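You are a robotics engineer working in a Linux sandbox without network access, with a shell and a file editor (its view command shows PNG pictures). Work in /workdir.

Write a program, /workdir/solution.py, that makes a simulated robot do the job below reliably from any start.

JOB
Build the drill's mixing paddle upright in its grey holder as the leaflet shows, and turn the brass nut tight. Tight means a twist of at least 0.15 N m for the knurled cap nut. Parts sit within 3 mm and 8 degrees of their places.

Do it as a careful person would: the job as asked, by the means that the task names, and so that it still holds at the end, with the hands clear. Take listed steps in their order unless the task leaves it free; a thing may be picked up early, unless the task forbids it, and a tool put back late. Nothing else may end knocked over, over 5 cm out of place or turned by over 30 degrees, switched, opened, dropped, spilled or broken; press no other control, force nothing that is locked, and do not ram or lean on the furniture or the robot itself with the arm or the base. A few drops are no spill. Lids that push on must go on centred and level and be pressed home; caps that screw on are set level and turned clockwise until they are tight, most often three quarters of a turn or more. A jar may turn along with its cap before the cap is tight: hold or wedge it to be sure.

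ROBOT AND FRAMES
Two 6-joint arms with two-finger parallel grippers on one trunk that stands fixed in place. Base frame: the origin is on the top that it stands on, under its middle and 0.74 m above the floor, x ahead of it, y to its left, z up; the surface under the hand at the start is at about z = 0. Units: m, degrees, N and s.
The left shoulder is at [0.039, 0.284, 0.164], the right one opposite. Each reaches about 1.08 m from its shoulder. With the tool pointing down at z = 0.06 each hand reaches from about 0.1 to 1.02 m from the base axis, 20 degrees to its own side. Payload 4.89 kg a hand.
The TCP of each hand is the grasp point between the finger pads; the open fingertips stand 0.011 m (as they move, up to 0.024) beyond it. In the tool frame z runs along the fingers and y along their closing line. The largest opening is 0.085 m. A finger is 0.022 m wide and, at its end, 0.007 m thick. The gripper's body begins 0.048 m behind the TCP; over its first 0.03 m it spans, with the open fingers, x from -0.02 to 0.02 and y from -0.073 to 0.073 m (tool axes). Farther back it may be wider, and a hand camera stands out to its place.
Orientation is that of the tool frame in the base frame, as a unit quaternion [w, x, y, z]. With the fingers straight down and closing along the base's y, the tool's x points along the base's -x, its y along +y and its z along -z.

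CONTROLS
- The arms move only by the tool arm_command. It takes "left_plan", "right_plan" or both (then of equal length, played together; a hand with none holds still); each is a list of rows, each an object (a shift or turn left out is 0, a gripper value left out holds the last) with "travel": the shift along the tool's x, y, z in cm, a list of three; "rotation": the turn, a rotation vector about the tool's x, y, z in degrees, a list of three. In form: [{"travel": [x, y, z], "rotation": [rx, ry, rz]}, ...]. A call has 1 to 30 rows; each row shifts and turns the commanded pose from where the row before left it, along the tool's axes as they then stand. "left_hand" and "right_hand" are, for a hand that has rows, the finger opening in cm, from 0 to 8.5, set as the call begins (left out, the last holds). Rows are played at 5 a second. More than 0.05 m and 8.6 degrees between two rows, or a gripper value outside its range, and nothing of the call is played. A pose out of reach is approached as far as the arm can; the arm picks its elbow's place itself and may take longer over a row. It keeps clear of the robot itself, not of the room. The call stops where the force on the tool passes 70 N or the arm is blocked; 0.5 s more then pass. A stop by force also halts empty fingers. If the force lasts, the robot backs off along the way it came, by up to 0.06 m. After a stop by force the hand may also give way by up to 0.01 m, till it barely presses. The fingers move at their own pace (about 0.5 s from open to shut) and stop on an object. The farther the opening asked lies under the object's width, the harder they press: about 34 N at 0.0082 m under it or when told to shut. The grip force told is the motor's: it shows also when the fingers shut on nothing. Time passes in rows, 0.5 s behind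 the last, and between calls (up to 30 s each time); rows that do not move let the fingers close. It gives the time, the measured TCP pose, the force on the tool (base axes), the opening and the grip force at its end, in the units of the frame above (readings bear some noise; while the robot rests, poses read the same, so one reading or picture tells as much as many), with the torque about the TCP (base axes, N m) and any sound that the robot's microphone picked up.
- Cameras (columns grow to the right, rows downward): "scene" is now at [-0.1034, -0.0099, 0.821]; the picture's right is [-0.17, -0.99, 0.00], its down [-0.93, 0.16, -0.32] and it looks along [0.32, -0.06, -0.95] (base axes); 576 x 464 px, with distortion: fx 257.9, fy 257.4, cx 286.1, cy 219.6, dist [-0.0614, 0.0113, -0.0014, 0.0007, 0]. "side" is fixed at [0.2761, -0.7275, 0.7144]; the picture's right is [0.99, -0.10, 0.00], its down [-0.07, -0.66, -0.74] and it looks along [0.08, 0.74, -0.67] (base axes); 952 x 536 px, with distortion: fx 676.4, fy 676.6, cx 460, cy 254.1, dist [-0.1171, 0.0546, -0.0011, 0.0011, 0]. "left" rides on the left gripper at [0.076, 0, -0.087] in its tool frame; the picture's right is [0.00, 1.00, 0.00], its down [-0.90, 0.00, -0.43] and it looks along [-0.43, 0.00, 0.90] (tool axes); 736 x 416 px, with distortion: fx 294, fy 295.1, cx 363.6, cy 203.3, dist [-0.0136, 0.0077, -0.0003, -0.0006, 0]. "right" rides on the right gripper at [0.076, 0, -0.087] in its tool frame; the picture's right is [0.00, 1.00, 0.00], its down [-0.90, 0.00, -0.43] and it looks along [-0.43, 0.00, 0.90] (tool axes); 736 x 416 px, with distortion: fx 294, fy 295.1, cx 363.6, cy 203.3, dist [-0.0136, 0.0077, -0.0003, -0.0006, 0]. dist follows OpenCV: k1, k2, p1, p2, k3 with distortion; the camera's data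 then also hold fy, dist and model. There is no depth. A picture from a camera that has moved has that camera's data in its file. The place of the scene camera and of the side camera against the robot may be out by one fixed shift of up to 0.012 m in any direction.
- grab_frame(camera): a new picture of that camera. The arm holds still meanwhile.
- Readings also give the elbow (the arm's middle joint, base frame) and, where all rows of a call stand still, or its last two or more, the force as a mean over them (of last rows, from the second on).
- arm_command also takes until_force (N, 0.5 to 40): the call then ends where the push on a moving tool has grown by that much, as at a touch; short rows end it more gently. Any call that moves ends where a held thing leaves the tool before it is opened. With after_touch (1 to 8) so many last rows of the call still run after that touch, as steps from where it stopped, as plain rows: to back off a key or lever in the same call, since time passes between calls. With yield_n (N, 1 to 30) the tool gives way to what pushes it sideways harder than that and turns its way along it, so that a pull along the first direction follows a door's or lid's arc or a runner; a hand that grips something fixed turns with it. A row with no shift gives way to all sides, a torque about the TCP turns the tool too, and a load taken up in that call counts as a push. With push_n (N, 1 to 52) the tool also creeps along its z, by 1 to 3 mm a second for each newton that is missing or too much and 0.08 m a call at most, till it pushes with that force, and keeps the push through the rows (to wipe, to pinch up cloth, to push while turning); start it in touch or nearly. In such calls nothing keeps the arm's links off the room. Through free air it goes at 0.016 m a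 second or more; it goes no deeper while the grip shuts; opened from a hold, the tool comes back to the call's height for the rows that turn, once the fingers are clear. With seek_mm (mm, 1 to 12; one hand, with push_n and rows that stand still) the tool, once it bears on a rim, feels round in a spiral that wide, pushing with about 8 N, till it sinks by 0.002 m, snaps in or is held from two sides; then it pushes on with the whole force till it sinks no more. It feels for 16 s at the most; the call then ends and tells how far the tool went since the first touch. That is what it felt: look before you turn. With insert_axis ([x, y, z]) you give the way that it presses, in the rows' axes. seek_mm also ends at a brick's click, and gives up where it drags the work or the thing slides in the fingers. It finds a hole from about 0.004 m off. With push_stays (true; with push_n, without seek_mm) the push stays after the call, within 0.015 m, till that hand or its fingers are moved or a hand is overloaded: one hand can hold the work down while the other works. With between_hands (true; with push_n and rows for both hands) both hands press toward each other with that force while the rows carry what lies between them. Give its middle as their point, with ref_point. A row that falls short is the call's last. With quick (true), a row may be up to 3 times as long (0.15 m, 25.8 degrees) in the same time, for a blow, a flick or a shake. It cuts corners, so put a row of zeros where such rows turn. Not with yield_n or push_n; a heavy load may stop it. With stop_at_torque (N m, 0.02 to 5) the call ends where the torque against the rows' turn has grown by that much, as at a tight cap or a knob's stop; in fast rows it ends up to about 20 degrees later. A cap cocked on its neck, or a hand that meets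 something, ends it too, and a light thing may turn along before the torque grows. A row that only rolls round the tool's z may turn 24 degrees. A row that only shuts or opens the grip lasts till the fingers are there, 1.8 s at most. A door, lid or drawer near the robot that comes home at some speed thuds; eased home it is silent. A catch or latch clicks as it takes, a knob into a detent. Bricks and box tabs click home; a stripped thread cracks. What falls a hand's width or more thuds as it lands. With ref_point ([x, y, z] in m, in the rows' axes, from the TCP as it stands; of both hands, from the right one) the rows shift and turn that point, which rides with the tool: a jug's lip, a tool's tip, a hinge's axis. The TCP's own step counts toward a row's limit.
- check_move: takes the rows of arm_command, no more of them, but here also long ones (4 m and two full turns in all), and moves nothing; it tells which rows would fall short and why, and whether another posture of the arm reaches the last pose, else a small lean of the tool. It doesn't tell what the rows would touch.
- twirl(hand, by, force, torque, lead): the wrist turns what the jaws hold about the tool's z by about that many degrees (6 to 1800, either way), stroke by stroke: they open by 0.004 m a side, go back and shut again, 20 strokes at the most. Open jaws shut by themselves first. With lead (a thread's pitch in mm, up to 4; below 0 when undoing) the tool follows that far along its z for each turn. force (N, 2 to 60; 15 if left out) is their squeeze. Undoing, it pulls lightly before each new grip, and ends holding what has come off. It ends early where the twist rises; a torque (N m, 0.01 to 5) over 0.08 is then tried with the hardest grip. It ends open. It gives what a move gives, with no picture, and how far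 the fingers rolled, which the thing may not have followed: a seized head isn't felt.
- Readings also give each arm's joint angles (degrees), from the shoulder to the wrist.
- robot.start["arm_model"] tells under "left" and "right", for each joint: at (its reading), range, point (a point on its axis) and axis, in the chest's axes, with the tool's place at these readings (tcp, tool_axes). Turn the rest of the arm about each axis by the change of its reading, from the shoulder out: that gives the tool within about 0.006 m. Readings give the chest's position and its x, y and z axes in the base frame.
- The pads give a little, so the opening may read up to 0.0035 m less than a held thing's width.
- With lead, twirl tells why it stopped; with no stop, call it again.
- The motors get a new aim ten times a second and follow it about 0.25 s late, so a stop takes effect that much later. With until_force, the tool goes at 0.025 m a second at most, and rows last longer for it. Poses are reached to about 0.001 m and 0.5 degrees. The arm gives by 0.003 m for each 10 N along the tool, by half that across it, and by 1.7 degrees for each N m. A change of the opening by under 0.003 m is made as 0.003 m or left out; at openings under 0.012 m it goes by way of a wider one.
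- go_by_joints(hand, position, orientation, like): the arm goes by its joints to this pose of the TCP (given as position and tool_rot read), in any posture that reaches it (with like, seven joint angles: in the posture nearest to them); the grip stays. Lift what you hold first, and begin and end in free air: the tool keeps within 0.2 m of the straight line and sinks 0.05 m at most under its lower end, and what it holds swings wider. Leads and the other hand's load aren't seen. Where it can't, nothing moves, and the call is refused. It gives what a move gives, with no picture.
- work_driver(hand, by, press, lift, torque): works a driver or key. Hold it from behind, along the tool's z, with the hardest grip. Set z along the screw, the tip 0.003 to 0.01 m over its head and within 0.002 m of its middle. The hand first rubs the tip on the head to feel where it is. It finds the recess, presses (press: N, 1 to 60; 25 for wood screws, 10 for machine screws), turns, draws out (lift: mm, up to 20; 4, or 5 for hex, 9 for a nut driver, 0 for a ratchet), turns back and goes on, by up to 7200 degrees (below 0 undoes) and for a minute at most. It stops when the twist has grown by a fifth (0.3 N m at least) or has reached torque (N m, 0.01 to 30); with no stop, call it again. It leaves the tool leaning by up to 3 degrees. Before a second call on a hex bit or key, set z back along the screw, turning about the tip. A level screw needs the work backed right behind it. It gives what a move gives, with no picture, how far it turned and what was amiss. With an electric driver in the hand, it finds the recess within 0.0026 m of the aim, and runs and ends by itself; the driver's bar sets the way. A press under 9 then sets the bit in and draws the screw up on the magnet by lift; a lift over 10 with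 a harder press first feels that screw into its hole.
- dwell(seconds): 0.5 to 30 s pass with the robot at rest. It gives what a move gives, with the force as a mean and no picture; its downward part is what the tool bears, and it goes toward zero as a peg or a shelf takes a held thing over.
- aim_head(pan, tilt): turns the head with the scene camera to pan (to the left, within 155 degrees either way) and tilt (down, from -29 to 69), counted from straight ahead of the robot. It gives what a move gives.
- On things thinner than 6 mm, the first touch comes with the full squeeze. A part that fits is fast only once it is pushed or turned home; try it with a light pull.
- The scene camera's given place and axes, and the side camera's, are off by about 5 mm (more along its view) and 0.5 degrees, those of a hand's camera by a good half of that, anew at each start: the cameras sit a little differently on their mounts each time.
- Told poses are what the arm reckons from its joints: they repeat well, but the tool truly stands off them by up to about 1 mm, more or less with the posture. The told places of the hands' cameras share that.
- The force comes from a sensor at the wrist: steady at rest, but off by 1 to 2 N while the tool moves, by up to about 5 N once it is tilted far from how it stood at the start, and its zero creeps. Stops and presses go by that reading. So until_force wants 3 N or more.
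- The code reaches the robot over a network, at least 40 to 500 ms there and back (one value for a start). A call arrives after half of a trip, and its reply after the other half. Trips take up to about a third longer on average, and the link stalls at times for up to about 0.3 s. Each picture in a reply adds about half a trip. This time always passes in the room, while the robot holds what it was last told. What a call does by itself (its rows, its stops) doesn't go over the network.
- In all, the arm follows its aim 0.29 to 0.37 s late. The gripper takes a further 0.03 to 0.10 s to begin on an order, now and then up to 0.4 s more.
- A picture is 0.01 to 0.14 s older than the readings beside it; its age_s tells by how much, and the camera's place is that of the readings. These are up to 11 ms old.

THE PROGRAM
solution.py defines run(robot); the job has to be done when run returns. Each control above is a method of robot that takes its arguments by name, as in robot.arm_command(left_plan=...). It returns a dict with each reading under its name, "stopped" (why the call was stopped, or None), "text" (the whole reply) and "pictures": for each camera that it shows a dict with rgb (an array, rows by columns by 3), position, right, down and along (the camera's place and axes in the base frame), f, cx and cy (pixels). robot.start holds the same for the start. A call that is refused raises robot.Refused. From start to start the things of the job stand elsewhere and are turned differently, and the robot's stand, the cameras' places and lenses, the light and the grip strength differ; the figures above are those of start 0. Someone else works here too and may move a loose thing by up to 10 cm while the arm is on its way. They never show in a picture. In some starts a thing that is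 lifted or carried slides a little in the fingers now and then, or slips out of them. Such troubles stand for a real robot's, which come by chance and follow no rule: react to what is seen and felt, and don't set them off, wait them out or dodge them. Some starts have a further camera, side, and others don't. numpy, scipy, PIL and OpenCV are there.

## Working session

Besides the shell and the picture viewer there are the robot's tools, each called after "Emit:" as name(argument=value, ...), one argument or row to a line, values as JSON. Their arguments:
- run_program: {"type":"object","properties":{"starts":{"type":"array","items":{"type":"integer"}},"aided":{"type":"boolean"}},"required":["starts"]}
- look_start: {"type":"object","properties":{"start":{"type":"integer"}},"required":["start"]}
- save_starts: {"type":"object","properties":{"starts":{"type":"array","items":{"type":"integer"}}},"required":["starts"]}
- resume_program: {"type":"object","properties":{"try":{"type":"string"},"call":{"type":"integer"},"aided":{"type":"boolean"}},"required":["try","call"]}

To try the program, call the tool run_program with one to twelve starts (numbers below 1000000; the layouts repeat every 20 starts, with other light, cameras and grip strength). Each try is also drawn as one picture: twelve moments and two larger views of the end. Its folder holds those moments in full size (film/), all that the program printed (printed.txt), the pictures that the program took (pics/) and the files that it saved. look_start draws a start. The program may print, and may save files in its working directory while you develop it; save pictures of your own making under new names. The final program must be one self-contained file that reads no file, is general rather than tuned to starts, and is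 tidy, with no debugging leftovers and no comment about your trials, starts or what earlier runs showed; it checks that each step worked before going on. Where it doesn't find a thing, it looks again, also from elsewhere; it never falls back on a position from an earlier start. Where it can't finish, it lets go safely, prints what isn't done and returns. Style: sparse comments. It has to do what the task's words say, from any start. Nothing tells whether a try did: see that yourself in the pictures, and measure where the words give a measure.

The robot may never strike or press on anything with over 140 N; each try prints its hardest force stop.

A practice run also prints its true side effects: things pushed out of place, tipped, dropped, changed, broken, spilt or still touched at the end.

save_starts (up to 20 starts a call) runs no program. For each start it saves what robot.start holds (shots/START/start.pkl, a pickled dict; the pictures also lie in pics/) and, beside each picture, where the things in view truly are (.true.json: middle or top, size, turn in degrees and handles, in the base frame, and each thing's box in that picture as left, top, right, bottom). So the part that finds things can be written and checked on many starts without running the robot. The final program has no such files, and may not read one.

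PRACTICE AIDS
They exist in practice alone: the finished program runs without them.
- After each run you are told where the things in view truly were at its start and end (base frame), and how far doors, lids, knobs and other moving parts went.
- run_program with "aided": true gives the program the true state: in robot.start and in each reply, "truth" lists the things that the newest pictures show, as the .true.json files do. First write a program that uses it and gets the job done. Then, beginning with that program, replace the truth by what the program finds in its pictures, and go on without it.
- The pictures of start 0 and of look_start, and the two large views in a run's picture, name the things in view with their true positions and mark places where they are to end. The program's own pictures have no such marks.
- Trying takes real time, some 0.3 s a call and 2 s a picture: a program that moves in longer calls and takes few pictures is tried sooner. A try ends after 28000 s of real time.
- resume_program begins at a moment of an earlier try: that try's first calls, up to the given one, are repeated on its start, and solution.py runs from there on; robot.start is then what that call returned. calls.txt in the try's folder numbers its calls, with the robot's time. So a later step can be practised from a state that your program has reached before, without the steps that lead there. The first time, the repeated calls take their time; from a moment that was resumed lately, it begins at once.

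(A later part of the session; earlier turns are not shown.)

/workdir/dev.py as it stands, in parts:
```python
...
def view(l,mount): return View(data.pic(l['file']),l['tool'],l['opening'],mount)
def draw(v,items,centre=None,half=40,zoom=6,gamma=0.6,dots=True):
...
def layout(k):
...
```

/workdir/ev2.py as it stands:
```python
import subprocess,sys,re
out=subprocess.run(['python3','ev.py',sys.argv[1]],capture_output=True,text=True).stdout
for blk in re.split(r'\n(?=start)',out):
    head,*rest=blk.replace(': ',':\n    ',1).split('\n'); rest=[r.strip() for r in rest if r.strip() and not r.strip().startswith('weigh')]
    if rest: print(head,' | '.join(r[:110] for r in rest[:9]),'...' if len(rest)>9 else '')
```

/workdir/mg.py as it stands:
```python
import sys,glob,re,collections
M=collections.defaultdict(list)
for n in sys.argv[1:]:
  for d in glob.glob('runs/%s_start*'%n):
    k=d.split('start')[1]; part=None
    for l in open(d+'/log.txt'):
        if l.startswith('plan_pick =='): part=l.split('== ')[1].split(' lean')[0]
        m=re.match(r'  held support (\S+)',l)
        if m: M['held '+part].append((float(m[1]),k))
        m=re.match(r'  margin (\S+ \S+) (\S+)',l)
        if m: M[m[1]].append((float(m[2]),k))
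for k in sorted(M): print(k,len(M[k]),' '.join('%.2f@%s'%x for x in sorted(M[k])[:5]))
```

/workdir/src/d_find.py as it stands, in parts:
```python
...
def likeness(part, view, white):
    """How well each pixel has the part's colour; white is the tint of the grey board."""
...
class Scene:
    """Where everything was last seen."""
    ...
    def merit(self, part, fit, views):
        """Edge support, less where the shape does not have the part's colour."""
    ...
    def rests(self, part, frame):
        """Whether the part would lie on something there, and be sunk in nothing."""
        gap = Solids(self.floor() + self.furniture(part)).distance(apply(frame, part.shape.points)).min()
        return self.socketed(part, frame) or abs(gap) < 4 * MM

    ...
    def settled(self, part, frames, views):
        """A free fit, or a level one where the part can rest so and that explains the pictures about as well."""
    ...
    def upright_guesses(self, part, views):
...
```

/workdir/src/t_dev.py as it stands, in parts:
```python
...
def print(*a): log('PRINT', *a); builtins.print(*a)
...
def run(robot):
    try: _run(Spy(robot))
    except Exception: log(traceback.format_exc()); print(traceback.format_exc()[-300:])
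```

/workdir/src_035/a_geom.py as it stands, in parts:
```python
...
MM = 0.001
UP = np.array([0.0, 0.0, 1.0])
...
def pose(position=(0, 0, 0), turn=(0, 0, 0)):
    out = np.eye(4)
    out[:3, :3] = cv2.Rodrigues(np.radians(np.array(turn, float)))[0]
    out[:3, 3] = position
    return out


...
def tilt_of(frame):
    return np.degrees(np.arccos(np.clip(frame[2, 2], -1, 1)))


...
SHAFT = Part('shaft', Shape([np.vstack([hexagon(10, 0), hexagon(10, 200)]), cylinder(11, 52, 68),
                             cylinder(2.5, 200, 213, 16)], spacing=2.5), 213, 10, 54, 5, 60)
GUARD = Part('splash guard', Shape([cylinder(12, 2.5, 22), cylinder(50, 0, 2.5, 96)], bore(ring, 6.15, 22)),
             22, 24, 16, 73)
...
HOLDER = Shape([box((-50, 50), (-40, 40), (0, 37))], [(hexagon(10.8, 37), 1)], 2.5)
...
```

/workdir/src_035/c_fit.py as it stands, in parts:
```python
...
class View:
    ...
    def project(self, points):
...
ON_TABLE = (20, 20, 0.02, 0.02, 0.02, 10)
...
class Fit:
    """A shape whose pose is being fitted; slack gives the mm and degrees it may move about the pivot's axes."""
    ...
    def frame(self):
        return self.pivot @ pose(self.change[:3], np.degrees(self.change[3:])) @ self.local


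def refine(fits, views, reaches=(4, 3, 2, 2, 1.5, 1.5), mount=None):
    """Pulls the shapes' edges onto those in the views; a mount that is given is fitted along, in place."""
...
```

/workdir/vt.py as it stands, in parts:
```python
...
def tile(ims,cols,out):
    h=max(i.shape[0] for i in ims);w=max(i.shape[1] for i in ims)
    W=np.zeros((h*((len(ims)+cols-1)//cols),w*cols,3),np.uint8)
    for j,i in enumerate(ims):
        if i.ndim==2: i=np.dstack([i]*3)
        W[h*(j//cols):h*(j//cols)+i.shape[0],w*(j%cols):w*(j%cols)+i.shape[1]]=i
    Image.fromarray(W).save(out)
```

Emit:
run_program(
  starts=[217,237,257,277,241,244,247,249,252,255,256,258],
)

```text
start 217: the program ran to its end; ended at 933 s after 420 calls; force stops 0; side effects: none; picture: runs/036_start217/film.png
truly, at the start (base frame, m): paddle holder middle [0.214, -0.171, 0.019], turned 58.0 degrees; paddle shaft middle [0.225, -0.03, 0.114], turned -90.0 degrees; splash guard middle [0.247, 0.236, 0.017], turned -5.0 degrees; long spacer middle [0.299, 0.015, 0.023], turned -169.0 degrees; six-blade turbine middle [0.067, 0.26, 0.012], turned -56.0 degrees; short spacer middle [0.165, 0.045, 0.018], turned -90.0 degrees; three-blade propeller middle [0.105, 0.077, 0.02], turned -70.0 degrees; knurled cap nut middle [0.152, -0.026, 0.017], turned -63.0 degrees; paddle leaflet middle [0.432, 0.029, 0.133], turned -87.0 degrees
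truly, at the end (base frame, m): paddle holder middle [0.214, -0.171, 0.019], turned 58.0 degrees; paddle shaft middle [0.265, -0.069, 0.027], turned -53.0 degrees; splash guard middle [0.247, 0.236, 0.017], turned -5.0 degrees; long spacer middle [0.299, 0.015, 0.023], turned -169.0 degrees; six-blade turbine middle [0.067, 0.26, 0.012], turned -56.0 degrees; short spacer middle [0.165, 0.045, 0.018], turned -90.0 degrees; three-blade propeller middle [0.105, 0.077, 0.02], turned -70.0 degrees; knurled cap nut middle [0.152, -0.026, 0.017], turned -63.0 degrees; paddle leaflet middle [0.441, 0.031, 0.133], turned -86.0 degrees; paddle parts board middle [0.17, 0.075, 0.02], turned -90.0 degrees
shaft: it is not on its seat; trying again
shaft: there is no way to deliver the shaft; trying again
shaft: there is no way to deliver the shaft; trying again
shaft: there is no way to deliver the shaft; trying again
shaft: there is no way to deliver the shaft; trying again
shaft: the shaft cannot be reached; trying again
Stopped: the shaft cannot be reached. Not done: shaft, splash guard, long spacer, turbine, short spacer, propeller, cap nut, tightening the nut

start 237: the program ran to its end; ended at 506 s after 237 calls; force stops 0; side effects: none; picture: runs/036_start237/film.png
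truly, at the start (base frame, m): paddle holder middle [0.214, -0.171, 0.019], turned 58.0 degrees; paddle shaft middle [0.225, -0.03, 0.114], turned -90.0 degrees; splash guard middle [0.247, 0.236, 0.017], turned -5.0 degrees; long spacer middle [0.299, 0.015, 0.023], turned -169.0 degrees; six-blade turbine middle [0.067, 0.26, 0.012], turned -56.0 degrees; short spacer middle [0.165, 0.045, 0.018], turned -90.0 degrees; three-blade propeller middle [0.105, 0.077, 0.02], turned -70.0 degrees; knurled cap nut middle [0.152, -0.026, 0.017], turned -63.0 degrees; paddle leaflet middle [0.432, 0.029, 0.133], turned -87.0 degrees
truly, at the end (base frame, m): paddle holder middle [0.214, -0.171, 0.019], turned 58.0 degrees; paddle shaft middle [0.214, -0.171, 0.111], turned -121.0 degrees; splash guard middle [0.214, -0.172, 0.084], turned 5.0 degrees; long spacer middle [0.214, -0.172, 0.118], turned -149.0 degrees; six-blade turbine middle [0.214, -0.171, 0.152], turned -63.0 degrees; short spacer middle [0.214, -0.172, 0.174], turned -93.0 degrees; three-blade propeller middle [0.216, -0.174, 0.196], turned -61.0 degrees; knurled cap nut middle [0.214, -0.171, 0.218], turned -21.0 degrees; paddle leaflet middle [0.432, 0.029, 0.133], turned -87.0 degrees; paddle parts board middle [0.17, 0.075, 0.02], turned -90.0 degrees
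The paddle is built and its nut is tight.

start 257: the program ran to its end; ended at 508 s after 246 calls; force stops 0; side effects: none; picture: runs/036_start257/film.png
truly, at the start (base frame, m): paddle holder middle [0.214, -0.171, 0.019], turned 58.0 degrees; paddle shaft middle [0.225, -0.03, 0.114], turned -90.0 degrees; splash guard middle [0.247, 0.236, 0.017], turned -5.0 degrees; long spacer middle [0.299, 0.015, 0.023], turned -169.0 degrees; six-blade turbine middle [0.067, 0.26, 0.012], turned -56.0 degrees; short spacer middle [0.165, 0.045, 0.018], turned -90.0 degrees; three-blade propeller middle [0.105, 0.077, 0.02], turned -70.0 degrees; knurled cap nut middle [0.152, -0.026, 0.017], turned -63.0 degrees; paddle leaflet middle [0.432, 0.029, 0.133], turned -87.0 degrees
truly, at the end (base frame, m): paddle holder middle [0.214, -0.171, 0.019], turned 58.0 degrees; paddle shaft middle [0.215, -0.171, 0.111], turned -121.0 degrees; splash guard middle [0.215, -0.171, 0.084], turned 6.0 degrees; long spacer middle [0.215, -0.171, 0.118], turned -173.0 degrees; six-blade turbine middle [0.214, -0.171, 0.152], turned -2.0 degrees; short spacer middle [0.214, -0.171, 0.174], turned -91.0 degrees; three-blade propeller middle [0.216, -0.174, 0.196], turned -61.0 degrees; knurled cap nut middle [0.214, -0.171, 0.218], turned -28.0 degrees; paddle leaflet middle [0.432, 0.029, 0.133], turned -87.0 degrees; paddle parts board middle [0.17, 0.075, 0.02], turned -90.0 degrees
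turbine: the fingers missed the turbine; trying again
The paddle is built and its nut is tight.

start 277: the program ran to its end; ended at 477 s after 234 calls; force stops 0; side effects: none; picture: runs/036_start277/film.png
truly, at the start (base frame, m): paddle holder middle [0.214, -0.171, 0.019], turned 58.0 degrees; paddle shaft middle [0.225, -0.03, 0.114], turned -90.0 degrees; splash guard middle [0.247, 0.236, 0.017], turned -5.0 degrees; long spacer middle [0.299, 0.015, 0.023], turned -169.0 degrees; six-blade turbine middle [0.067, 0.26, 0.012], turned -56.0 degrees; short spacer middle [0.165, 0.045, 0.018], turned -90.0 degrees; three-blade propeller middle [0.105, 0.077, 0.02], turned -70.0 degrees; knurled cap nut middle [0.152, -0.026, 0.017], turned -63.0 degrees; paddle leaflet middle [0.432, 0.029, 0.133], turned -87.0 degrees
truly, at the end (base frame, m): paddle holder middle [0.214, -0.171, 0.019], turned 58.0 degrees; paddle shaft middle [0.214, -0.171, 0.111], turned -120.0 degrees; splash guard middle [0.214, -0.171, 0.084], turned 2.0 degrees; long spacer middle [0.214, -0.172, 0.118], turned 178.0 degrees; six-blade turbine middle [0.214, -0.171, 0.152], turned -62.0 degrees; short spacer middle [0.214, -0.172, 0.174], turned -92.0 degrees; three-blade propeller middle [0.216, -0.174, 0.196], turned -61.0 degrees; knurled cap nut middle [0.214, -0.171, 0.218], turned -18.0 degrees; paddle leaflet middle [0.432, 0.029, 0.133], turned -87.0 degrees; paddle parts board middle [0.17, 0.075, 0.02], turned -90.0 degrees
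The paddle is built and its nut is tight.

start 241: the program ran to its end; ended at 538 s after 239 calls; force stops 0; side effects: none; picture: runs/036_start241/film.png
truly, at the start (base frame, m): paddle holder middle [0.2, -0.211, 0.019], turned 135.0 degrees; paddle shaft middle [0.225, -0.03, 0.114], turned -90.0 degrees; splash guard middle [0.197, 0.194, 0.019], turned 135.0 degrees; long spacer middle [0.23, 0.045, 0.031], turned -90.0 degrees; six-blade turbine middle [0.075, 0.177, 0.02], turned 137.0 degrees; short spacer middle [0.166, -0.032, 0.018], turned -156.0 degrees; three-blade propeller middle [0.137, 0.069, 0.02], turned 38.0 degrees; knurled cap nut middle [0.102, -0.063, 0.017], turned -98.0 degrees; paddle leaflet middle [0.414, 0.089, 0.133], turned -89.0 degrees
truly, at the end (base frame, m): paddle holder middle [0.2, -0.211, 0.019], turned 135.0 degrees; paddle shaft middle [0.2, -0.21, 0.111], turned -104.0 degrees; splash guard middle [0.2, -0.211, 0.084], turned 138.0 degrees; long spacer middle [0.199, -0.21, 0.118], turned -77.0 degrees; six-blade turbine middle [0.199, -0.211, 0.152], turned 135.0 degrees; short spacer middle [0.199, -0.211, 0.174], turned -115.0 degrees; three-blade propeller middle [0.203, -0.21, 0.196], turned 15.0 degrees; knurled cap nut middle [0.199, -0.21, 0.218], turned -68.0 degrees; paddle parts board middle [0.17, 0.075, 0.02], turned -90.0 degrees; paddle leaflet middle [0.414, 0.089, 0.133], turned -89.0 degrees
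The paddle is built and its nut is tight.

start 244: the program ran to its end; ended at 791 s after 387 calls; force stops 0; side effects: none; picture: runs/036_start244/film.png
truly, at the start (base frame, m): paddle holder middle [0.179, -0.195, 0.019], turned -72.0 degrees; paddle shaft middle [0.225, -0.03, 0.114], turned -90.0 degrees; splash guard middle [0.203, 0.212, 0.019], turned 146.0 degrees; long spacer middle [0.23, 0.045, 0.031], turned -90.0 degrees; six-blade turbine middle [0.041, 0.177, 0.012], turned -147.0 degrees; short spacer middle [0.105, 0.015, 0.018], turned -174.0 degrees; three-blade propeller middle [0.177, 0.086, 0.02], turned 104.0 degrees; knurled cap nut middle [0.171, 0.002, 0.017], turned 100.0 degrees; paddle leaflet middle [0.456, 0.052, 0.133], turned -102.0 degrees
truly, at the end (base frame, m): paddle holder middle [0.179, -0.195, 0.019], turned -72.0 degrees; paddle shaft middle [0.178, -0.195, 0.111], turned -71.0 degrees; splash guard middle [0.179, -0.195, 0.084], turned 132.0 degrees; long spacer middle [0.178, -0.195, 0.118], turned -80.0 degrees; six-blade turbine middle [0.178, -0.195, 0.152], turned -132.0 degrees; short spacer middle [0.178, -0.195, 0.174], turned -144.0 degrees; three-blade propeller middle [0.175, -0.194, 0.196], turned 169.0 degrees; knurled cap nut middle [0.178, -0.195, 0.218], turned 34.0 degrees; paddle parts board middle [0.17, 0.075, 0.02], turned -90.0 degrees; paddle leaflet middle [0.456, 0.052, 0.133], turned -102.0 degrees
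splash guard: the splash guard was not found; trying again
splash guard: the splash guard was not found; trying again
splash guard: the splash guard was not found; trying again
The paddle is built and its nut is tight.

start 247: the program ran to its end; ended at 500 s after 237 calls; force stops 0; side effects: none; picture: runs/036_start247/film.png
truly, at the start (base frame, m): paddle holder middle [0.198, -0.061, 0.019], turned 150.0 degrees; paddle shaft middle [0.225, 0.07, 0.114], turned -90.0 degrees; splash guard middle [0.249, 0.225, 0.019], turned 101.0 degrees; long spacer middle [0.306, 0.117, 0.023], turned 136.0 degrees; six-blade turbine middle [0.193, 0.332, 0.017], turned -155.0 degrees; short spacer middle [0.165, 0.145, 0.018], turned -90.0 degrees; three-blade propeller middle [0.105, 0.177, 0.02], turned -70.0 degrees; knurled cap nut middle [0.168, 0.101, 0.017], turned -58.0 degrees; paddle leaflet middle [0.446, 0.192, 0.133], turned -89.0 degrees; paddle parts board middle [0.17, 0.175, 0.02], turned -90.0 degrees
truly, at the end (base frame, m): paddle holder middle [0.198, -0.061, 0.019], turned 150.0 degrees; paddle shaft middle [0.198, -0.061, 0.111], turned -88.0 degrees; splash guard middle [0.197, -0.061, 0.084], turned 96.0 degrees; long spacer middle [0.197, -0.062, 0.118], turned 143.0 degrees; six-blade turbine middle [0.197, -0.061, 0.152], turned 150.0 degrees; short spacer middle [0.197, -0.062, 0.174], turned -97.0 degrees; three-blade propeller middle [0.198, -0.065, 0.196], turned -88.0 degrees; knurled cap nut middle [0.198, -0.061, 0.218], turned -29.0 degrees; paddle parts board middle [0.17, 0.175, 0.02], turned -90.0 degrees; paddle leaflet middle [0.446, 0.192, 0.133], turned -89.0 degrees
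The paddle is built and its nut is tight.

start 249: the simulator could not run this start; take another

start 252: the program ran to its end; ended at 548 s after 266 calls; force stops 0; side effects: none; picture: runs/036_start252/film.png
truly, at the start (base frame, m): paddle holder middle [0.208, -0.154, 0.019], turned -117.0 degrees; paddle shaft middle [0.225, -0.03, 0.114], turned -90.0 degrees; splash guard middle [0.236, 0.173, 0.019], turned -120.0 degrees; long spacer middle [0.223, 0.018, 0.031], turned 85.0 degrees; six-blade turbine middle [0.098, 0.198, 0.02], turned 93.0 degrees; short spacer middle [0.123, -0.148, 0.01], turned -6.0 degrees; three-blade propeller middle [0.105, 0.077, 0.02], turned -70.0 degrees; knurled cap nut middle [0.103, 0.019, 0.017], turned 26.0 degrees; paddle leaflet middle [0.455, 0.053, 0.133], turned -79.0 degrees
truly, at the end (base frame, m): paddle holder middle [0.208, -0.154, 0.019], turned -117.0 degrees; paddle shaft middle [0.208, -0.154, 0.111], turned -116.0 degrees; splash guard middle [0.208, -0.154, 0.084], turned -118.0 degrees; long spacer middle [0.207, -0.154, 0.118], turned 55.0 degrees; six-blade turbine middle [0.208, -0.154, 0.152], turned 63.0 degrees; short spacer middle [0.207, -0.154, 0.174], turned 90.0 degrees; three-blade propeller middle [0.206, -0.157, 0.196], turned -117.0 degrees; knurled cap nut middle [0.208, -0.154, 0.218], turned 47.0 degrees; paddle leaflet middle [0.455, 0.053, 0.133], turned -79.0 degrees; paddle parts board middle [0.17, 0.075, 0.02], turned -90.0 degrees
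cap nut: the right arm was held up: stopped in row 3 (right hand): the held thing left the tool; the commanded pose is now the measured one; trying again
The paddle is built and its nut is tight.

start 255: the program ran to its end; ended at 545 s after 238 calls; force stops 0; side effects: none; picture: runs/036_start255/film.png
truly, at the start (base frame, m): paddle holder middle [0.224, -0.261, 0.019], turned 167.0 degrees; paddle shaft middle [0.225, -0.08, 0.114], turned -90.0 degrees; splash guard middle [0.26, 0.154, 0.019], turned -90.0 degrees; long spacer middle [0.315, -0.036, 0.023], turned 92.0 degrees; six-blade turbine middle [0.122, 0.215, 0.012], turned -131.0 degrees; short spacer middle [0.167, -0.025, 0.018], turned -149.0 degrees; three-blade propeller middle [0.104, 0.013, 0.02], turned -176.0 degrees; knurled cap nut middle [0.086, -0.174, 0.009], turned 126.0 degrees; paddle leaflet middle [0.458, -0.026, 0.133], turned -85.0 degrees
truly, at the end (base frame, m): paddle holder middle [0.224, -0.261, 0.019], turned 167.0 degrees; paddle shaft middle [0.224, -0.261, 0.111], turned -72.0 degrees; splash guard middle [0.224, -0.26, 0.084], turned -94.0 degrees; long spacer middle [0.224, -0.261, 0.118], turned 88.0 degrees; six-blade turbine middle [0.224, -0.261, 0.152], turned -133.0 degrees; short spacer middle [0.224, -0.261, 0.174], turned 167.0 degrees; three-blade propeller middle [0.227, -0.258, 0.196], turned 47.0 degrees; knurled cap nut middle [0.224, -0.261, 0.218], turned 72.0 degrees; paddle leaflet middle [0.458, -0.026, 0.133], turned -85.0 degrees; paddle parts board middle [0.17, 0.025, 0.02], turned -90.0 degrees
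The paddle is built and its nut is tight.

start 256: the program ran to its end; ended at 521 s after 252 calls; force stops 0; side effects: none; picture: runs/036_start256/film.png
truly, at the start (base frame, m): paddle holder middle [0.168, -0.164, 0.019], turned 10.0 degrees; paddle shaft middle [0.225, -0.03, 0.114], turned -90.0 degrees; splash guard middle [0.221, 0.224, 0.018], turned -107.0 degrees; long spacer middle [0.23, 0.045, 0.031], turned -90.0 degrees; six-blade turbine middle [0.09, 0.224, 0.018], turned -50.0 degrees; short spacer middle [0.08, -0.136, 0.01], turned -82.0 degrees; three-blade propeller middle [0.105, 0.077, 0.02], turned -70.0 degrees; knurled cap nut middle [0.149, -0.031, 0.017], turned -69.0 degrees; paddle leaflet middle [0.411, 0.091, 0.133], turned -89.0 degrees
truly, at the end (base frame, m): paddle holder middle [0.168, -0.164, 0.019], turned 10.0 degrees; paddle shaft middle [0.168, -0.164, 0.111], turned -110.0 degrees; splash guard middle [0.167, -0.164, 0.084], turned -117.0 degrees; long spacer middle [0.168, -0.164, 0.118], turned -80.0 degrees; six-blade turbine middle [0.168, -0.164, 0.152], turned -51.0 degrees; short spacer middle [0.168, -0.164, 0.174], turned 4.0 degrees; three-blade propeller middle [0.167, -0.167, 0.196], turned -110.0 degrees; knurled cap nut middle [0.168, -0.164, 0.218], turned 149.0 degrees; paddle parts board middle [0.17, 0.075, 0.02], turned -90.0 degrees; paddle leaflet middle [0.411, 0.091, 0.133], turned -89.0 degrees
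The paddle is built and its nut is tight.

start 258: the program ran to its end; ended at 504 s after 241 calls; force stops 0; side effects: none; picture: runs/036_start258/film.png
truly, at the start (base frame, m): paddle holder middle [0.215, -0.172, 0.019], turned -12.0 degrees; paddle shaft middle [0.225, -0.03, 0.114], turned -90.0 degrees; splash guard middle [0.226, 0.217, 0.019], turned -156.0 degrees; long spacer middle [0.242, 0.007, 0.031], turned -171.0 degrees; six-blade turbine middle [0.078, 0.178, 0.02], turned -23.0 degrees; short spacer middle [0.071, -0.137, 0.01], turned -81.0 degrees; three-blade propeller middle [0.105, 0.077, 0.02], turned -70.0 degrees; knurled cap nut middle [0.176, -0.002, 0.017], turned 29.0 degrees; paddle leaflet middle [0.452, 0.04, 0.133], turned -78.0 degrees; paddle parts board middle [0.17, 0.075, 0.02], turned -90.0 degrees
truly, at the end (base frame, m): paddle holder middle [0.215, -0.172, 0.019], turned -12.0 degrees; paddle shaft middle [0.215, -0.172, 0.111], turned -71.0 degrees; splash guard middle [0.215, -0.172, 0.084], turned -152.0 degrees; long spacer middle [0.215, -0.172, 0.118], turned 173.0 degrees; six-blade turbine middle [0.215, -0.172, 0.152], turned -12.0 degrees; short spacer middle [0.215, -0.172, 0.174], turned -93.0 degrees; three-blade propeller middle [0.213, -0.174, 0.196], turned -132.0 degrees; knurled cap nut middle [0.215, -0.172, 0.218], turned 123.0 degrees; paddle leaflet middle [0.452, 0.04, 0.133], turned -78.0 degrees; paddle parts board middle [0.17, 0.075, 0.02], turned -90.0 degrees
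The paddle is built and its nut is tight.
```

```bash
cd /workdir && python3 ev2.py 036; python3 mg.py 036
```

```text
start217: slid shaft 0.63 [ 0.3  0.4 34. ] [-0.5 -0.6  0. ] | seek shaft #42 | seek shaft #44 | seek shaft #50 | seek shaft #52 | seek shaft #58 | seek shaft #60 | seek shaft #66 | seek shaft #68 ...
start244: search splash guard fallen False  | | search splash guard fallen False  | | splash guard: the splash guard was not found; trying again | search splash guard fallen False  | | search splash guard fallen False  | | splash guard: the splash guard was not found; trying again | search splash guard fallen False  | | search splash guard fallen False  | | splash guard: the splash guard was not found; trying again ...
start252: slid short spacer 0.53 [-3.2 -0.2  3.7] [ 0.6  0.7 -0. ] | GRIP cap nut #183 +2s op 25.2->0.0 from [107.2  21.8  37.4] at [106.2  21.8  55.5] | cap nut: the right arm was held up: stopped in row 3 (right hand): the held thing left the tool; the commanded | search cap nut fallen True c [100.4  22.1  17. ] yaw 1.8 tilt 0.0 | 
start256: seek shaft #43 | seek shaft #45 | slid short spacer 0.55 [-2.6 -0.4  3.8] [-0.7 -1.2 -0. ] | slid propeller 0.53 [-0.2  0.1 -0.1] [ 0.1 -0.3 -9.8] | track cap nut lost | search cap nut  True c [149.3 -31.2  17. ] yaw 0.8 tilt 0.0 | | slid cap nut 0.61 [ 0.4 -0.2  0.1] [-2.3  6.4 -0. ] | seek cap nut #213 
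start257: turbine: the fingers missed the turbine; trying again | track turbine lost | search turbine  True c [136.7 262.   12. ] yaw 32.4 tilt 0.0 | 
start258: slid short spacer 0.38 [0.3 0.4 0.2] [ 0.1 -0.  -0. ] | seek cap nut #201 
fit_built cap_nut 32 0.10@252 0.16@252 0.47@252 0.48@258 0.49@237
fit_built long_spacer 10 0.52@237 0.52@247 0.55@252 0.58@256 0.59@255
fit_built propeller 30 0.58@255 0.59@255 0.60@252 0.61@258 0.61@258
fit_built shaft 16 0.03@217 0.04@217 0.05@217 0.06@217 0.08@217
fit_built short_spacer 10 0.45@255 0.58@241 0.59@247 0.60@256 0.60@257
fit_built splash_guard 16 0.13@244 0.14@244 0.15@244 0.21@244 0.21@244
fit_built turbine 30 0.48@237 0.49@247 0.50@252 0.51@252 0.52@237
held cap nut 20 0.50@247 0.51@258 0.53@255 0.56@258 0.57@247
held long spacer 20 0.42@252 0.43@252 0.48@256 0.49@237 0.52@247
held propeller 20 0.50@252 0.50@258 0.53@256 0.57@252 0.57@258
held shaft 25 0.53@258 0.54@217 0.54@247 0.55@217 0.56@244
held short spacer 20 0.38@258 0.40@258 0.44@244 0.45@237 0.45@257
held splash guard 20 0.57@237 0.57@252 0.58@237 0.58@252 0.60@247
held turbine 20 0.61@247 0.62@237 0.62@247 0.62@252 0.62@258
track_holder stack0 11 0.66@256 0.68@255 0.70@217 0.70@247 0.71@244
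track_holder stack1 20 0.51@252 0.53@237 0.53@255 0.53@258 0.54@247
track_holder stack2 20 0.51@255 0.52@247 0.53@252 0.54@241 0.55@237
track_holder stack3 20 0.56@247 0.57@256 0.58@258 0.58@277 0.59@252
track_holder stack4 20 0.50@252 0.51@256 0.53@237 0.57@247 0.57@255
track_holder stack5 20 0.52@258 0.54@255 0.58@252 0.58@255 0.59@237
track_holder stack6 20 0.50@256 0.55@258 0.58@237 0.60@252 0.60@255
track_holder stack7 30 0.52@255 0.53@256 0.55@258 0.56@252 0.57@247
```

```bash
cd /workdir && sed -n '/plan_pick == shaft/,/not on its seat/p' runs/036_start217/log.txt | grep -v margin | sed -e 's/the commanded pose is now the measured one//' -e "s/{'until_force': 4}/UF/" -e "s/{'push_n': 10, 'seek_mm': 4}/SEEK/" | cut -c1-250 | head -75
```

```text
plan_pick == shaft lean 0 z 182.5
   #23 t46  {'right_hand': 2.6} [225.5 -28.9 300.4] tilt 0.1 yaw 59.6 F [-0.2, -0.8, -0.2] M [0.11, -0.05, 0.0] op 0.0259 
   #24 look 6
track shaft True c [225.  -30.1 114.5] yaw 89.8 tilt 0.4 | 
   #25 t47   [224.2 -30.3 276.4] tilt 0.7 yaw 59.6 F [-0.8, -0.4, 0.5] M [0.06, -0.12, 0.0] op 0.0259 
   #26 look 7
track shaft True c [224.9 -30.2 114.5] yaw 89.8 tilt 0.5 | 
   #27 t52  {'until_force': 6} [225.  -29.9 191. ] tilt 0.7 yaw 59.7 F [-0.5, 0.0, 0.1] M [0.0, -0.07, 0.01] op 0.0259 
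   #28 t53  {'right_hand': 0} [225.  -29.9 191.1] tilt 0.6 yaw 59.7 F [0.1, -0.3, 0.6] M [0.04, -0.05, 0.01] op 0.01 
   #29 t56   [225.  -30.1 236.2] tilt 0.7 yaw 59.6 F [-0.2, -0.2, -2.4] M [0.06, -0.04, 0.0] op 0.01 
   #30 t57   [224.6 -30.  300.9] tilt 0.7 yaw 59.6 F [-0.4, -0.3, -2.6] M [0.05, -0.06, -0.02] op 0.01 
   #33 t60   [244.4 -76.  299.9] tilt 0.5 yaw 27.7 F [-0.6, 0.5, -1.9] M [-0.05, -0.09, 0.0] op 0.01 
   #34 look 8
  held support 0.63 slid shift [ 0.3  0.4 34. ] turn [-0.5 -0.6  0. ]
check_grip c [245.2 -76.2 189.3] yaw 57.7 tilt 1.0 | 
track_holder True [ 213.9 -170.8    0. ] tilt 0.0 yaw 57.6 | None
   #37 t62   [ 215.5 -170.9  279.9] tilt 0.6 yaw 27.7 F [0.0, -0.4, -1.0] M [0.07, 0.01, 0.02] op 0.01 
   #38 look 9
  held support 0.58 steady shift [ 0.   0.2 -0. ] turn [0.1 0.1 0. ]
check_grip c [ 214.5 -171.7  169.3] yaw 57.7 tilt 0.4 | 
   #39 t64   [ 215.8 -170.9  269.6] tilt 0.6 yaw 27.7 F [0.2, -0.2, -1.2] M [0.02, 0.01, 0.01] op 0.01 
   #40 t65   [ 215.8 -170.9  269.1] tilt 0.6 yaw 27.7 F [-0.2, 0.1, -1.2] M [-0.01, -0.04, 0.01] op 0.01 
   #41 t67  UF [ 215.7 -170.9  243.1] tilt 0.6 yaw 27.7 F [0.0, -0.3, -0.9] M [0.09, -0.07, 0.01] op 0.01 stopped in row 9 (right hand): the force on the tool changed by as much as was asked; the commanded pose now lies on the row's line, as far alon
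   #42 t85  SEEK [ 215.  -170.   242.6] tilt 0.5 yaw 26.9 F [-0.4, -0.9, 5.6] M [-0.17, -0.07, 0.0] op 0.01 the right tool went since the first touch: [0.0003, 0.0007, -0.0007]
   #43 t86  UF [ 214.6 -170.   242.7] tilt 0.5 yaw 27.4 F [-0.4, 0.5, -2.0] M [-0.06, -0.06, 0.01] op 0.01 stopped in row 2 (right hand): the force on the tool changed by as much as was asked; the commanded pose now lies on the row's line, as far alo
   #44 t103  SEEK [ 215.6 -169.8  241.9] tilt 0.7 yaw 27.8 F [-0.6, -0.9, 7.1] M [-0.08, 0.03, 0.01] op 0.01 the right tool went since the first touch: [0.0005, 0.0003, -0.0007]
   #45 t104  UF [ 215.4 -169.9  241.9] tilt 0.6 yaw 27.8 F [-0.4, 0.3, -2.0] M [-0.04, -0.07, 0.0] op 0.01 stopped in row 2 (right hand): the force on the tool changed by as much as was asked; the commanded pose now lies on the row's line, as far alo
   #46 t106   [ 215.  -169.1  278.8] tilt 0.6 yaw 27.8 F [-0.5, -0.5, -2.3] M [0.09, -0.08, 0.0] op 0.01 
   #47 look 10
  held support 0.57 steady shift [-0.2 -0.  -0.1] turn [0.3 0.7 0. ]
check_grip c [ 212.5 -169.3  168.3] yaw 57.9 tilt 0.8 | 
   #48 t108   [ 215.1 -171.3  269.2] tilt 0.5 yaw 27.3 F [-0.6, 0.8, -1.3] M [-0.11, -0.1, 0.01] op 0.01 
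   #49 t110  UF [ 215.5 -170.7  241.8] tilt 0.5 yaw 27.3 F [-0.7, 0.1, -1.4] M [-0.01, -0.11, 0.01] op 0.01 stopped in row 9 (right hand): the force on the tool changed by as much as was asked; the commanded pose now lies on the row's line, as far al
   #50 t128  SEEK [ 216.2 -171.   241. ] tilt 0.4 yaw 26.7 F [-1.2, 0.6, 5.6] M [-0.04, -0.03, 0.01] op 0.01 the right tool went since the first touch: [0.001, 0.0001, -0.0007]
   #51 t129  UF [ 215.9 -170.9  241. ] tilt 0.5 yaw 27.0 F [-0.7, 0.4, -0.3] M [-0.05, -0.12, 0.01] op 0.01 stopped in row 2 (right hand): the force on the tool changed by as much as was asked; the commanded pose now lies on the row's line, as far al
   #52 t146  SEEK [ 217.2 -170.8  240.4] tilt 0.4 yaw 27.4 F [-1.4, 0.1, 8.0] M [0.03, -0.02, 0.0] op 0.01 the right tool went since the first touch: [0.0012, -0.0004, -0.0006]
   #53 t147  UF [ 217.  -170.6  240.4] tilt 0.5 yaw 27.4 F [-0.2, 0.3, -1.4] M [-0.04, -0.03, 0.0] op 0.01 stopped in row 2 (right hand): the force on the tool changed by as much as was asked; the commanded pose now lies on the row's line, as far alo
   #54 t149   [ 217.  -171.2  279.5] tilt 0.5 yaw 27.4 F [-1.2, -0.7, -1.8] M [0.11, -0.2, 0.0] op 0.01 
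   #55 look 11
  held support 0.54 steady shift [-0.  -0.1  0.1] turn [0.3 0.5 0. ]
check_grip c [ 215.6 -171.7  168.9] yaw 57.5 tilt 0.4 | 
   #56 t150   [ 215.1 -171.   268.8] tilt 0.8 yaw 33.5 F [-0.4, 0.0, -1.1] M [0.01, -0.09, 0.02] op 0.01 
   #57 t153  UF [ 214.6 -170.9  240.6] tilt 0.8 yaw 33.5 F [-1.2, -0.3, -1.5] M [0.05, -0.18, 0.01] op 0.01 stopped in row 10 (right hand): the force on the tool changed by as much as was asked; the commanded pose now lies on the row's line, as far a
   #58 t170  SEEK [ 215.3 -171.4  239.9] tilt 0.9 yaw 33.2 F [-0.3, 0.0, 7.7] M [0.16, 0.03, 0.0] op 0.01 the right tool went since the first touch: [0.0007, -0.0005, -0.0006]
   #59 t172  UF [ 215.7 -171.9  239.9] tilt 0.9 yaw 33.2 F [-0.7, -0.7, -1.9] M [0.11, -0.11, 0.02] op 0.01 stopped in row 3 (right hand): the force on the tool changed by as much as was asked; the commanded pose now lies on the row's line, as far al
   #60 t189  SEEK [ 216.2 -170.1  239.2] tilt 0.6 yaw 33.2 F [-0.6, 0.0, 5.1] M [-0.07, -0.02, 0.0] op 0.01 the right tool went since the first touch: [0.0002, 0.0011, -0.0006]
   #61 t190  UF [ 215.7 -170.   239.3] tilt 0.6 yaw 33.2 F [-0.6, -0.5, -1.9] M [0.09, -0.07, 0.0] op 0.01 stopped in row 2 (right hand): the force on the tool changed by as much as was asked; the commanded pose now lies on the row's line, as far alo
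   #62 t192   [ 215.5 -171.   279.5] tilt 0.6 yaw 33.1 F [-0.5, -0.2, -1.7] M [0.05, -0.08, 0.02] op 0.01 
   #63 look 12
  held support 0.55 steady shift [-0.2  0.1 -0.1] turn [0.4 0.5 0. ]
check_grip c [ 213.1 -171.6  169. ] yaw 63.2 tilt 0.9 | 
   #64 t194   [ 214.6 -171.3  268.5] tilt 1.5 yaw 21.9 F [-0.1, -0.4, -1.0] M [0.07, -0.02, 0.02] op 0.01 
   #65 t196  UF [ 214.7 -171.   239.5] tilt 1.4 yaw 21.9 F [-1.1, -0.4, 0.0] M [0.03, -0.11, 0.01] op 0.01 stopped in row 10 (right hand): the force on the tool changed by as much as was asked; the commanded pose now lies on the row's line, as far al
   #66 t214  SEEK [ 216.2 -171.1  238.7] tilt 1.6 yaw 21.1 F [-1.4, 0.1, 5.3] M [0.03, -0.04, 0.01] op 0.01 the right tool went since the first touch: [0.0012, -0.0001, -0.0006]
   #67 t215  UF [ 215.8 -171.   238.7] tilt 1.6 yaw 21.2 F [-0.6, -0.6, -0.5] M [0.07, -0.06, 0.02] op 0.01 stopped in row 2 (right hand): the force on the tool changed by as much as was asked; the commanded pose now lies on the row's line, as far al
   #68 t232  SEEK [ 216.7 -170.2  238.2] tilt 1.6 yaw 21.7 F [-0.6, -1.3, 5.3] M [-0.02, 0.02, 0.02] op 0.01 the right tool went since the first touch: [0.0002, 0.0014, -0.0006]
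   #69 t233  UF [ 216.4 -170.5  238.2] tilt 1.7 yaw 21.7 F [-0.9, -0.5, -1.8] M [0.07, -0.14, 0.02] op 0.01 stopped in row 2 (right hand): the force on the tool changed by as much as was asked; the commanded pose now lies on the row's line, as far al
   #70 t235  {'right_hand': 2.4} [ 216.4 -170.5  238.4] tilt 1.7 yaw 21.7 F [-0.8, -0.6, -0.1] M [0.09, -0.14, 0.02] op 0.0244 
   #71 t236   [ 216.  -170.5  258.7] tilt 1.7 yaw 21.7 F [-1.0, -0.2, -0.2] M [0.03, -0.14, 0.0] op 0.0244 
   #72 t237   [ 215.8 -170.7  299.9] tilt 1.7 yaw 21.7 F [-1.0, -0.5, -0.8] M [0.08, -0.16, 0.0] op 0.0244 
   #74 t240  {'right_hand': 8.5} [ 166.5 -189.6  274.7] tilt 0.3 yaw 21.7 F [-0.9, -0.9, 0.5] M [0.13, -0.13, 0.03] op 0.0851 
   #75 look 13
fit_built shaft False | 
   #77 t244  {'right_hand': 8.5} [ 232.1 -217.6  274.8] tilt 0.3 yaw 111.5 F [-0.6, -0.5, 0.1] M [0.08, -0.09, 0.01] op 0.0851 
   #78 look 14
fit_built shaft False | 
PRINT shaft: it is not on its seat; trying again
plan_pick == shaft lean 88 z 154.8
   #106 t298  {'right_hand': 2.6} [301.6 -26.4 299.7] tilt 15.9 yaw 43.9 F [-0.7, 0.2, 0.3] M [-0.01, -0.12, 0.04] op 0.0259 
   #107 look 23
track shaft True c [256.  -68.4  28.4] yaw 133.6 tilt 103.9 | 
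   #108 t300   [301.8 -25.2  89.9] tilt 16.1 yaw 43.9 F [-1.1, 0.6, 0.2] M [-0.06, -0.16, 0.06] op 0.0259 
   #109 look 24
track shaft False c [256.  -68.4  28.4] yaw 133.6 tilt 103.9 | 
search shaft  False  | 
```

```bash
cd /workdir && cat > t45.py <<'E'
from dev import *
L=data.run('runs/036_start217'); ims=[]
for i,c,yaw in ((8,(245.2,-76.2,189.3),57.7),(9,(214.5,-171.7,169.3),57.7),(12,(213.1,-171.6,169),63.2)):
    v=view(L[i],L[i]['mount']); f=pose(np.array(c)*MM-UP*0.1065,(0,0,yaw)); h=pose((0.2139,-0.1708,0),(0,0,57.6))
    for dots in (0,1): ims.append(draw(v,[(SHAFT.shape,f),(HOLDER,h)],centre=f[:3,3]+UP*0.11,half=90,zoom=2.8,gamma=0.7,dots=dots))
tile(ims[::2]+ims[1::2],3,'v/a.png')
E
python3 t45.py
```

```text
(no output)
```

View /workdir/v/a.png

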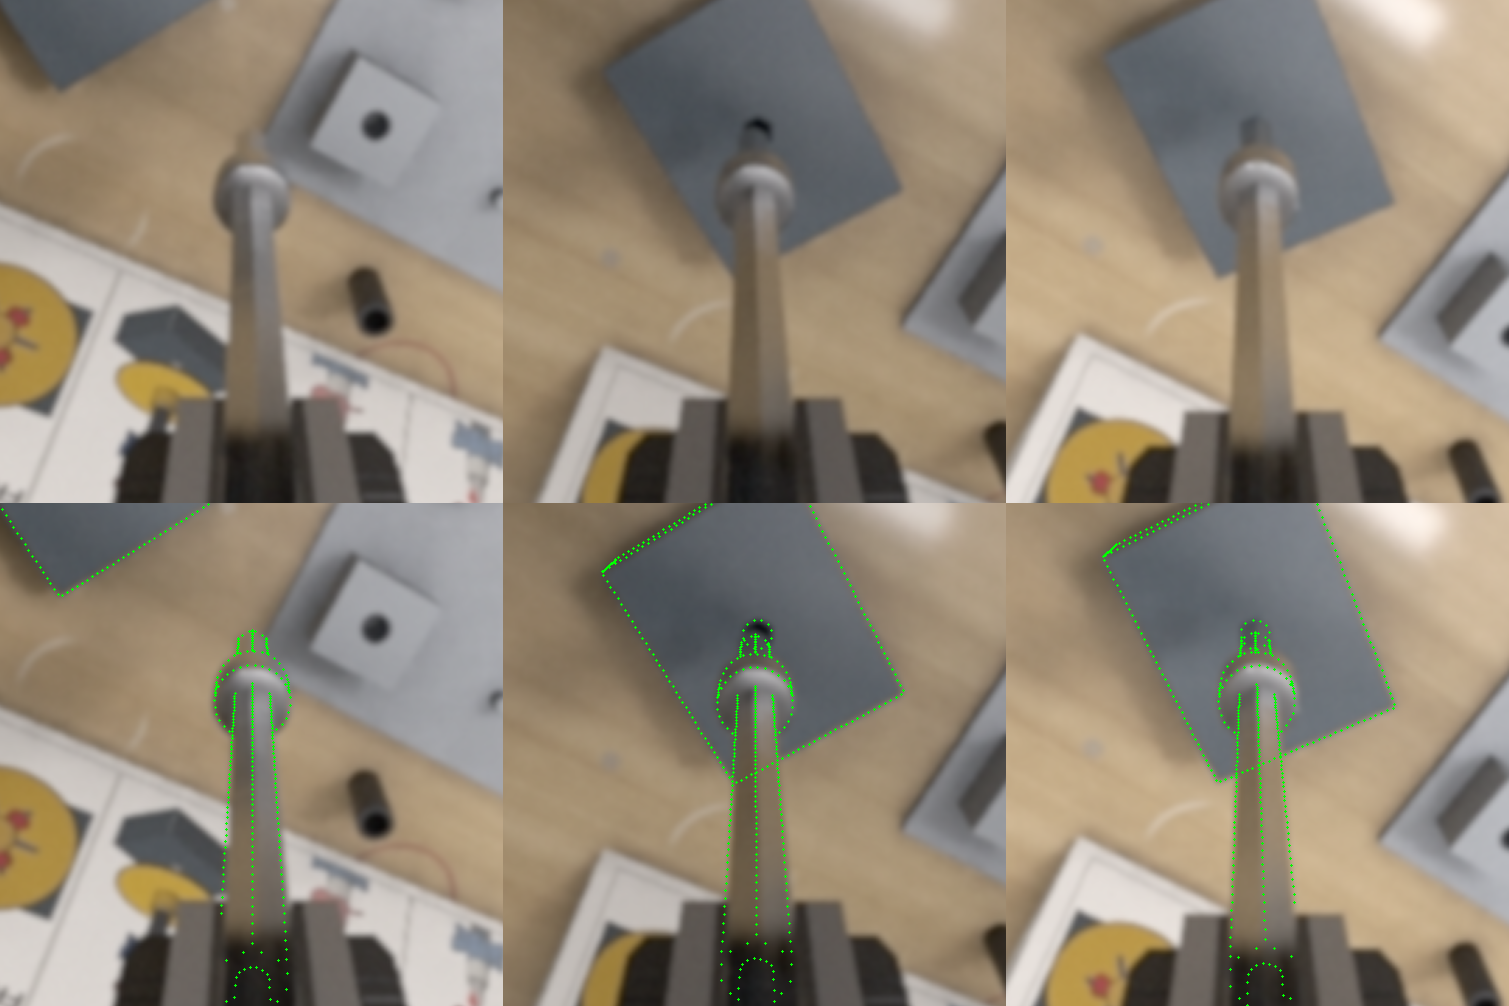

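```bash
cd /workdir && for d in 036_start256 033_start148 035_start217; do echo == $d; sed -n '/plan_pick == shaft/,/fit_built shaft/p' runs/$d/log.txt | grep -E "held support|until_force': 4|seek_mm|check_grip|track_holder T" | sed -e 's/stopped in row.*//' -e "s/{'until_force': 4}/UF/" -e "s/{'push_n': 10, 'seek_mm': 4}/SEEK/" -e 's/ M \[.*\] op/ op/' -e 's/the right tool went since the first touch//' | cut -c1-130; done; grep -n -E 'search|track s' runs/036_start244/log.txt | cut -c1-120 | head -20
```

```text
== 036_start256
  held support 0.58 steady shift [-0.3  0.2 -0.1] turn [ 0.1  0.4 -0. ]
check_grip c [176.1 -66.6 223.8] yaw 69.8 tilt 0.6 | 
track_holder True [ 167.  -164.3    0. ] tilt 0.0 yaw 9.8 | None
  held support 0.57 steady shift [-0.1 -0.2  0.1] turn [0.1 0.1 0. ]
check_grip c [ 167.4 -165.2  168.3] yaw 69.9 tilt 0.6 | 
   #42 t63  UF [ 167.4 -164.5  194. ] tilt 0.8 yaw 39.4 F [0.2, 0.5, -0.4] op 0.0099 
   #43 t80  SEEK [ 168.4 -164.7  192.8] tilt 1.1 yaw 39.6 F [0.2, 1.1, 4.2] op 0.0099 : [0.0008, -0.0005, -0.001]
   #44 t81  UF [ 168.  -164.6  192.8] tilt 1.1 yaw 39.6 F [-0.1, 0.2, -0.4] op 0.0099 
   #45 t98  SEEK [ 167.  -167.5  191.9] tilt 1.1 yaw 39.5 F [0.6, 2.3, 6.8] op 0.0099 : [-0.0014, -0.0022, -0.0008]
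   #46 t99  UF [ 167.  -167.5  191.9] tilt 1.1 yaw 39.5 F [0.1, 0.2, -2.2] op 0.0099 
== 033_start148
  held support 0.68 slid shift [ 0.1  0.3 36.1] turn [-0.3 -0.  -0. ]
check_grip c [150.1 -99.6 187.3] yaw 100.1 tilt 0.4 | 
track_holder True [ 190.2 -189.2    0. ] tilt 0.0 yaw 99.5 | None
  held support 0.59 steady shift [0.2 0.2 0.1] turn [ 0. -0. -0.]
check_grip c [ 190.8 -188.2  168.6] yaw 99.6 tilt 0.1 | 
   #42 t72  UF [ 190.9 -188.3  251. ] tilt 0.6 yaw 69.7 F [0.3, 0.1, -1.1] op 0.0099 
   #43 t89  SEEK [ 192.1 -188.5  250.2] tilt 0.3 yaw 68.5 F [0.0, 0.2, 5.4] op 0.0099 : [0.001, -0.0002, -0.0007]
   #44 t90  UF [ 191.6 -188.6  250.2] tilt 0.4 yaw 68.9 F [0.7, -0.7, -1.6] op 0.0099 
   #45 t108  SEEK [ 192.7 -187.4  249.2] tilt 0.7 yaw 69.2 F [-1.0, -1.0, 7.3] op 0.0099 : [0.0005, 0.001, -0.0008]
   #46 t109  UF [ 192.7 -188.1  249.5] tilt 0.6 yaw 69.2 F [0.4, -0.1, -1.7] op 0.0099 
  held support 0.58 steady shift [ 0.2 -0.2  0.2] turn [ 0.7  0.1 -0. ]
check_grip c [ 190.2 -190.5  168.1] yaw 99.2 tilt 0.8 | 
   #51 t118  UF [ 191.6 -188.   222.2] tilt 0.5 yaw 69.6 F [0.6, -0.5, -0.8] op 0.0099 
== 035_start217
  held support 0.65 slid shift [-1.4  0.6 43.4] turn [0.3 0.2 0. ]
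check_grip c [244.6 -76.  179. ] yaw 58.0 tilt 0.3 | 
track_holder True [ 213.9 -171.     0. ] tilt 0.0 yaw 57.6 | None
  held support 0.63 steady shift [-0.3 -0.  -0.2] turn [-0.   0.1  0. ]
check_grip c [ 214.6 -171.5  167.2] yaw 57.7 tilt 0.2 | 
   #40 t69  UF [ 213.3 -171.7  229.8] tilt 0.7 yaw 27.5 F [-0.5, -0.1, 1.0] op 0.0056 
16:search splash guard  False  | 
17:search turbine  True c [ 41.4 176.6  12. ] yaw 32.9 tilt 0.0 | 
18:search propeller  True c [178.8  82.5  20. ] yaw 104.1 tilt 0.0 | 
19:search cap nut  True c [171.6   1.8  17. ] yaw -2.2 tilt 0.0 | 
20:search long spacer  True c [230.7  44.6  30.5] yaw -0.5 tilt 0.0 | 
21:search short spacer  True c [105.5  14.7  18. ] yaw 1.3 tilt 0.0 | 
25:track shaft True c [226.1 -30.5 114.5] yaw 90.1 tilt 0.2 | 
28:track shaft True c [226.2 -30.5 114.5] yaw 90.1 tilt 0.3 | 
66:search splash guard fallen False  | 
79:search splash guard fallen False  | 
103:search splash guard fallen False  | 
116:search splash guard fallen False  | 
140:search splash guard fallen False  | 
153:search splash guard fallen False  | 
177:search splash guard fallen True c [204.1 212.3  19. ] yaw -6.4 tilt 0.0 | 
181:track splash guard True c [204.7 211.7  19. ] yaw -3.9 tilt 0.0 | 
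184:track splash guard True c [204.3 211.8  19. ] yaw -2.9 tilt 0.0 | 
280:track short spacer True c [106.7  14.3  18. ] yaw 1.3 tilt 0.0 | 
283:track short spacer True c [105.8  14.4  18. ] yaw 4.3 tilt 0.0 | 
```

```bash
cd /workdir && cat > t46.py <<'E'
from dev import *
L=data.run('runs/036_start244'); m=np.eye(4); V=[view(l,m) for l in L[:6]]; T=layout(4)
s=Scene(V,m); print([p.name for p in s.where], s.white)
s.where.pop(GUARD,None)
for fr in s.upright_guesses(GUARD,V):
    f=s.settled(GUARD,fr,V); print([x[:3,3]*1e3 for x in fr],f.frame[:3,3]*1e3,'tilt %.1f sup %.2f merit %.2f'%(tilt_of(f.frame),f.support,s.merit(GUARD,f,V)),s.rests(GUARD,f.frame))
f=refine([Fit(GUARD.shape,T.where[GUARD],ON_TABLE)],V); print(T.where[GUARD][:3,3],f.support,s.merit(GUARD,f,V))
tile([draw(v,[(GUARD.shape,T.where[GUARD])],centre=T.where[GUARD][:3,3],half=70,zoom=2,gamma=1,dots=False) for v in V]+[cv2.resize((255*cv2.getRectSubPix(likeness(GUARD,v,s.white),(140,140),tuple(v.project(T.where[GUARD][:3,3])))).astype(np.uint8),(280,280)) for v in V],6,'v/a.png')
E
python3 t46.py
```

```text
['shaft', 'turbine', 'propeller', 'cap nut', 'long spacer', 'short spacer'] [ 0.   -0.04  5.41]
[array([204., 212.,   8.]), array([204. , 213.5,   0. ])] [203.98 212.24   8.  ] tilt 0.0 sup 0.59 merit 0.36 True
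[array([206. , 199.5,   8. ])] [203.98 212.24   8.  ] tilt 0.0 sup 0.59 merit 0.36 True
[array([199.5, 209.5,   8. ])] [203.98 212.25   8.  ] tilt 0.0 sup 0.58 merit 0.36 True
[array([201.5, 212. ,   8. ]), array([201.5, 213.5,   0. ])] [203.98 212.25   8.  ] tilt 0.0 sup 0.58 merit 0.36 True
[array([219.5, 206. ,   8. ])] [220.42 205.48   8.  ] tilt 0.0 sup 0.09 merit 0.06 True
[array([210., 216.,   0.])] [203.98 212.24   8.  ] tilt 0.0 sup 0.59 merit 0.36 True
[0.2  0.21 0.01] 0.5832382322964254 0.3612900012806171
```

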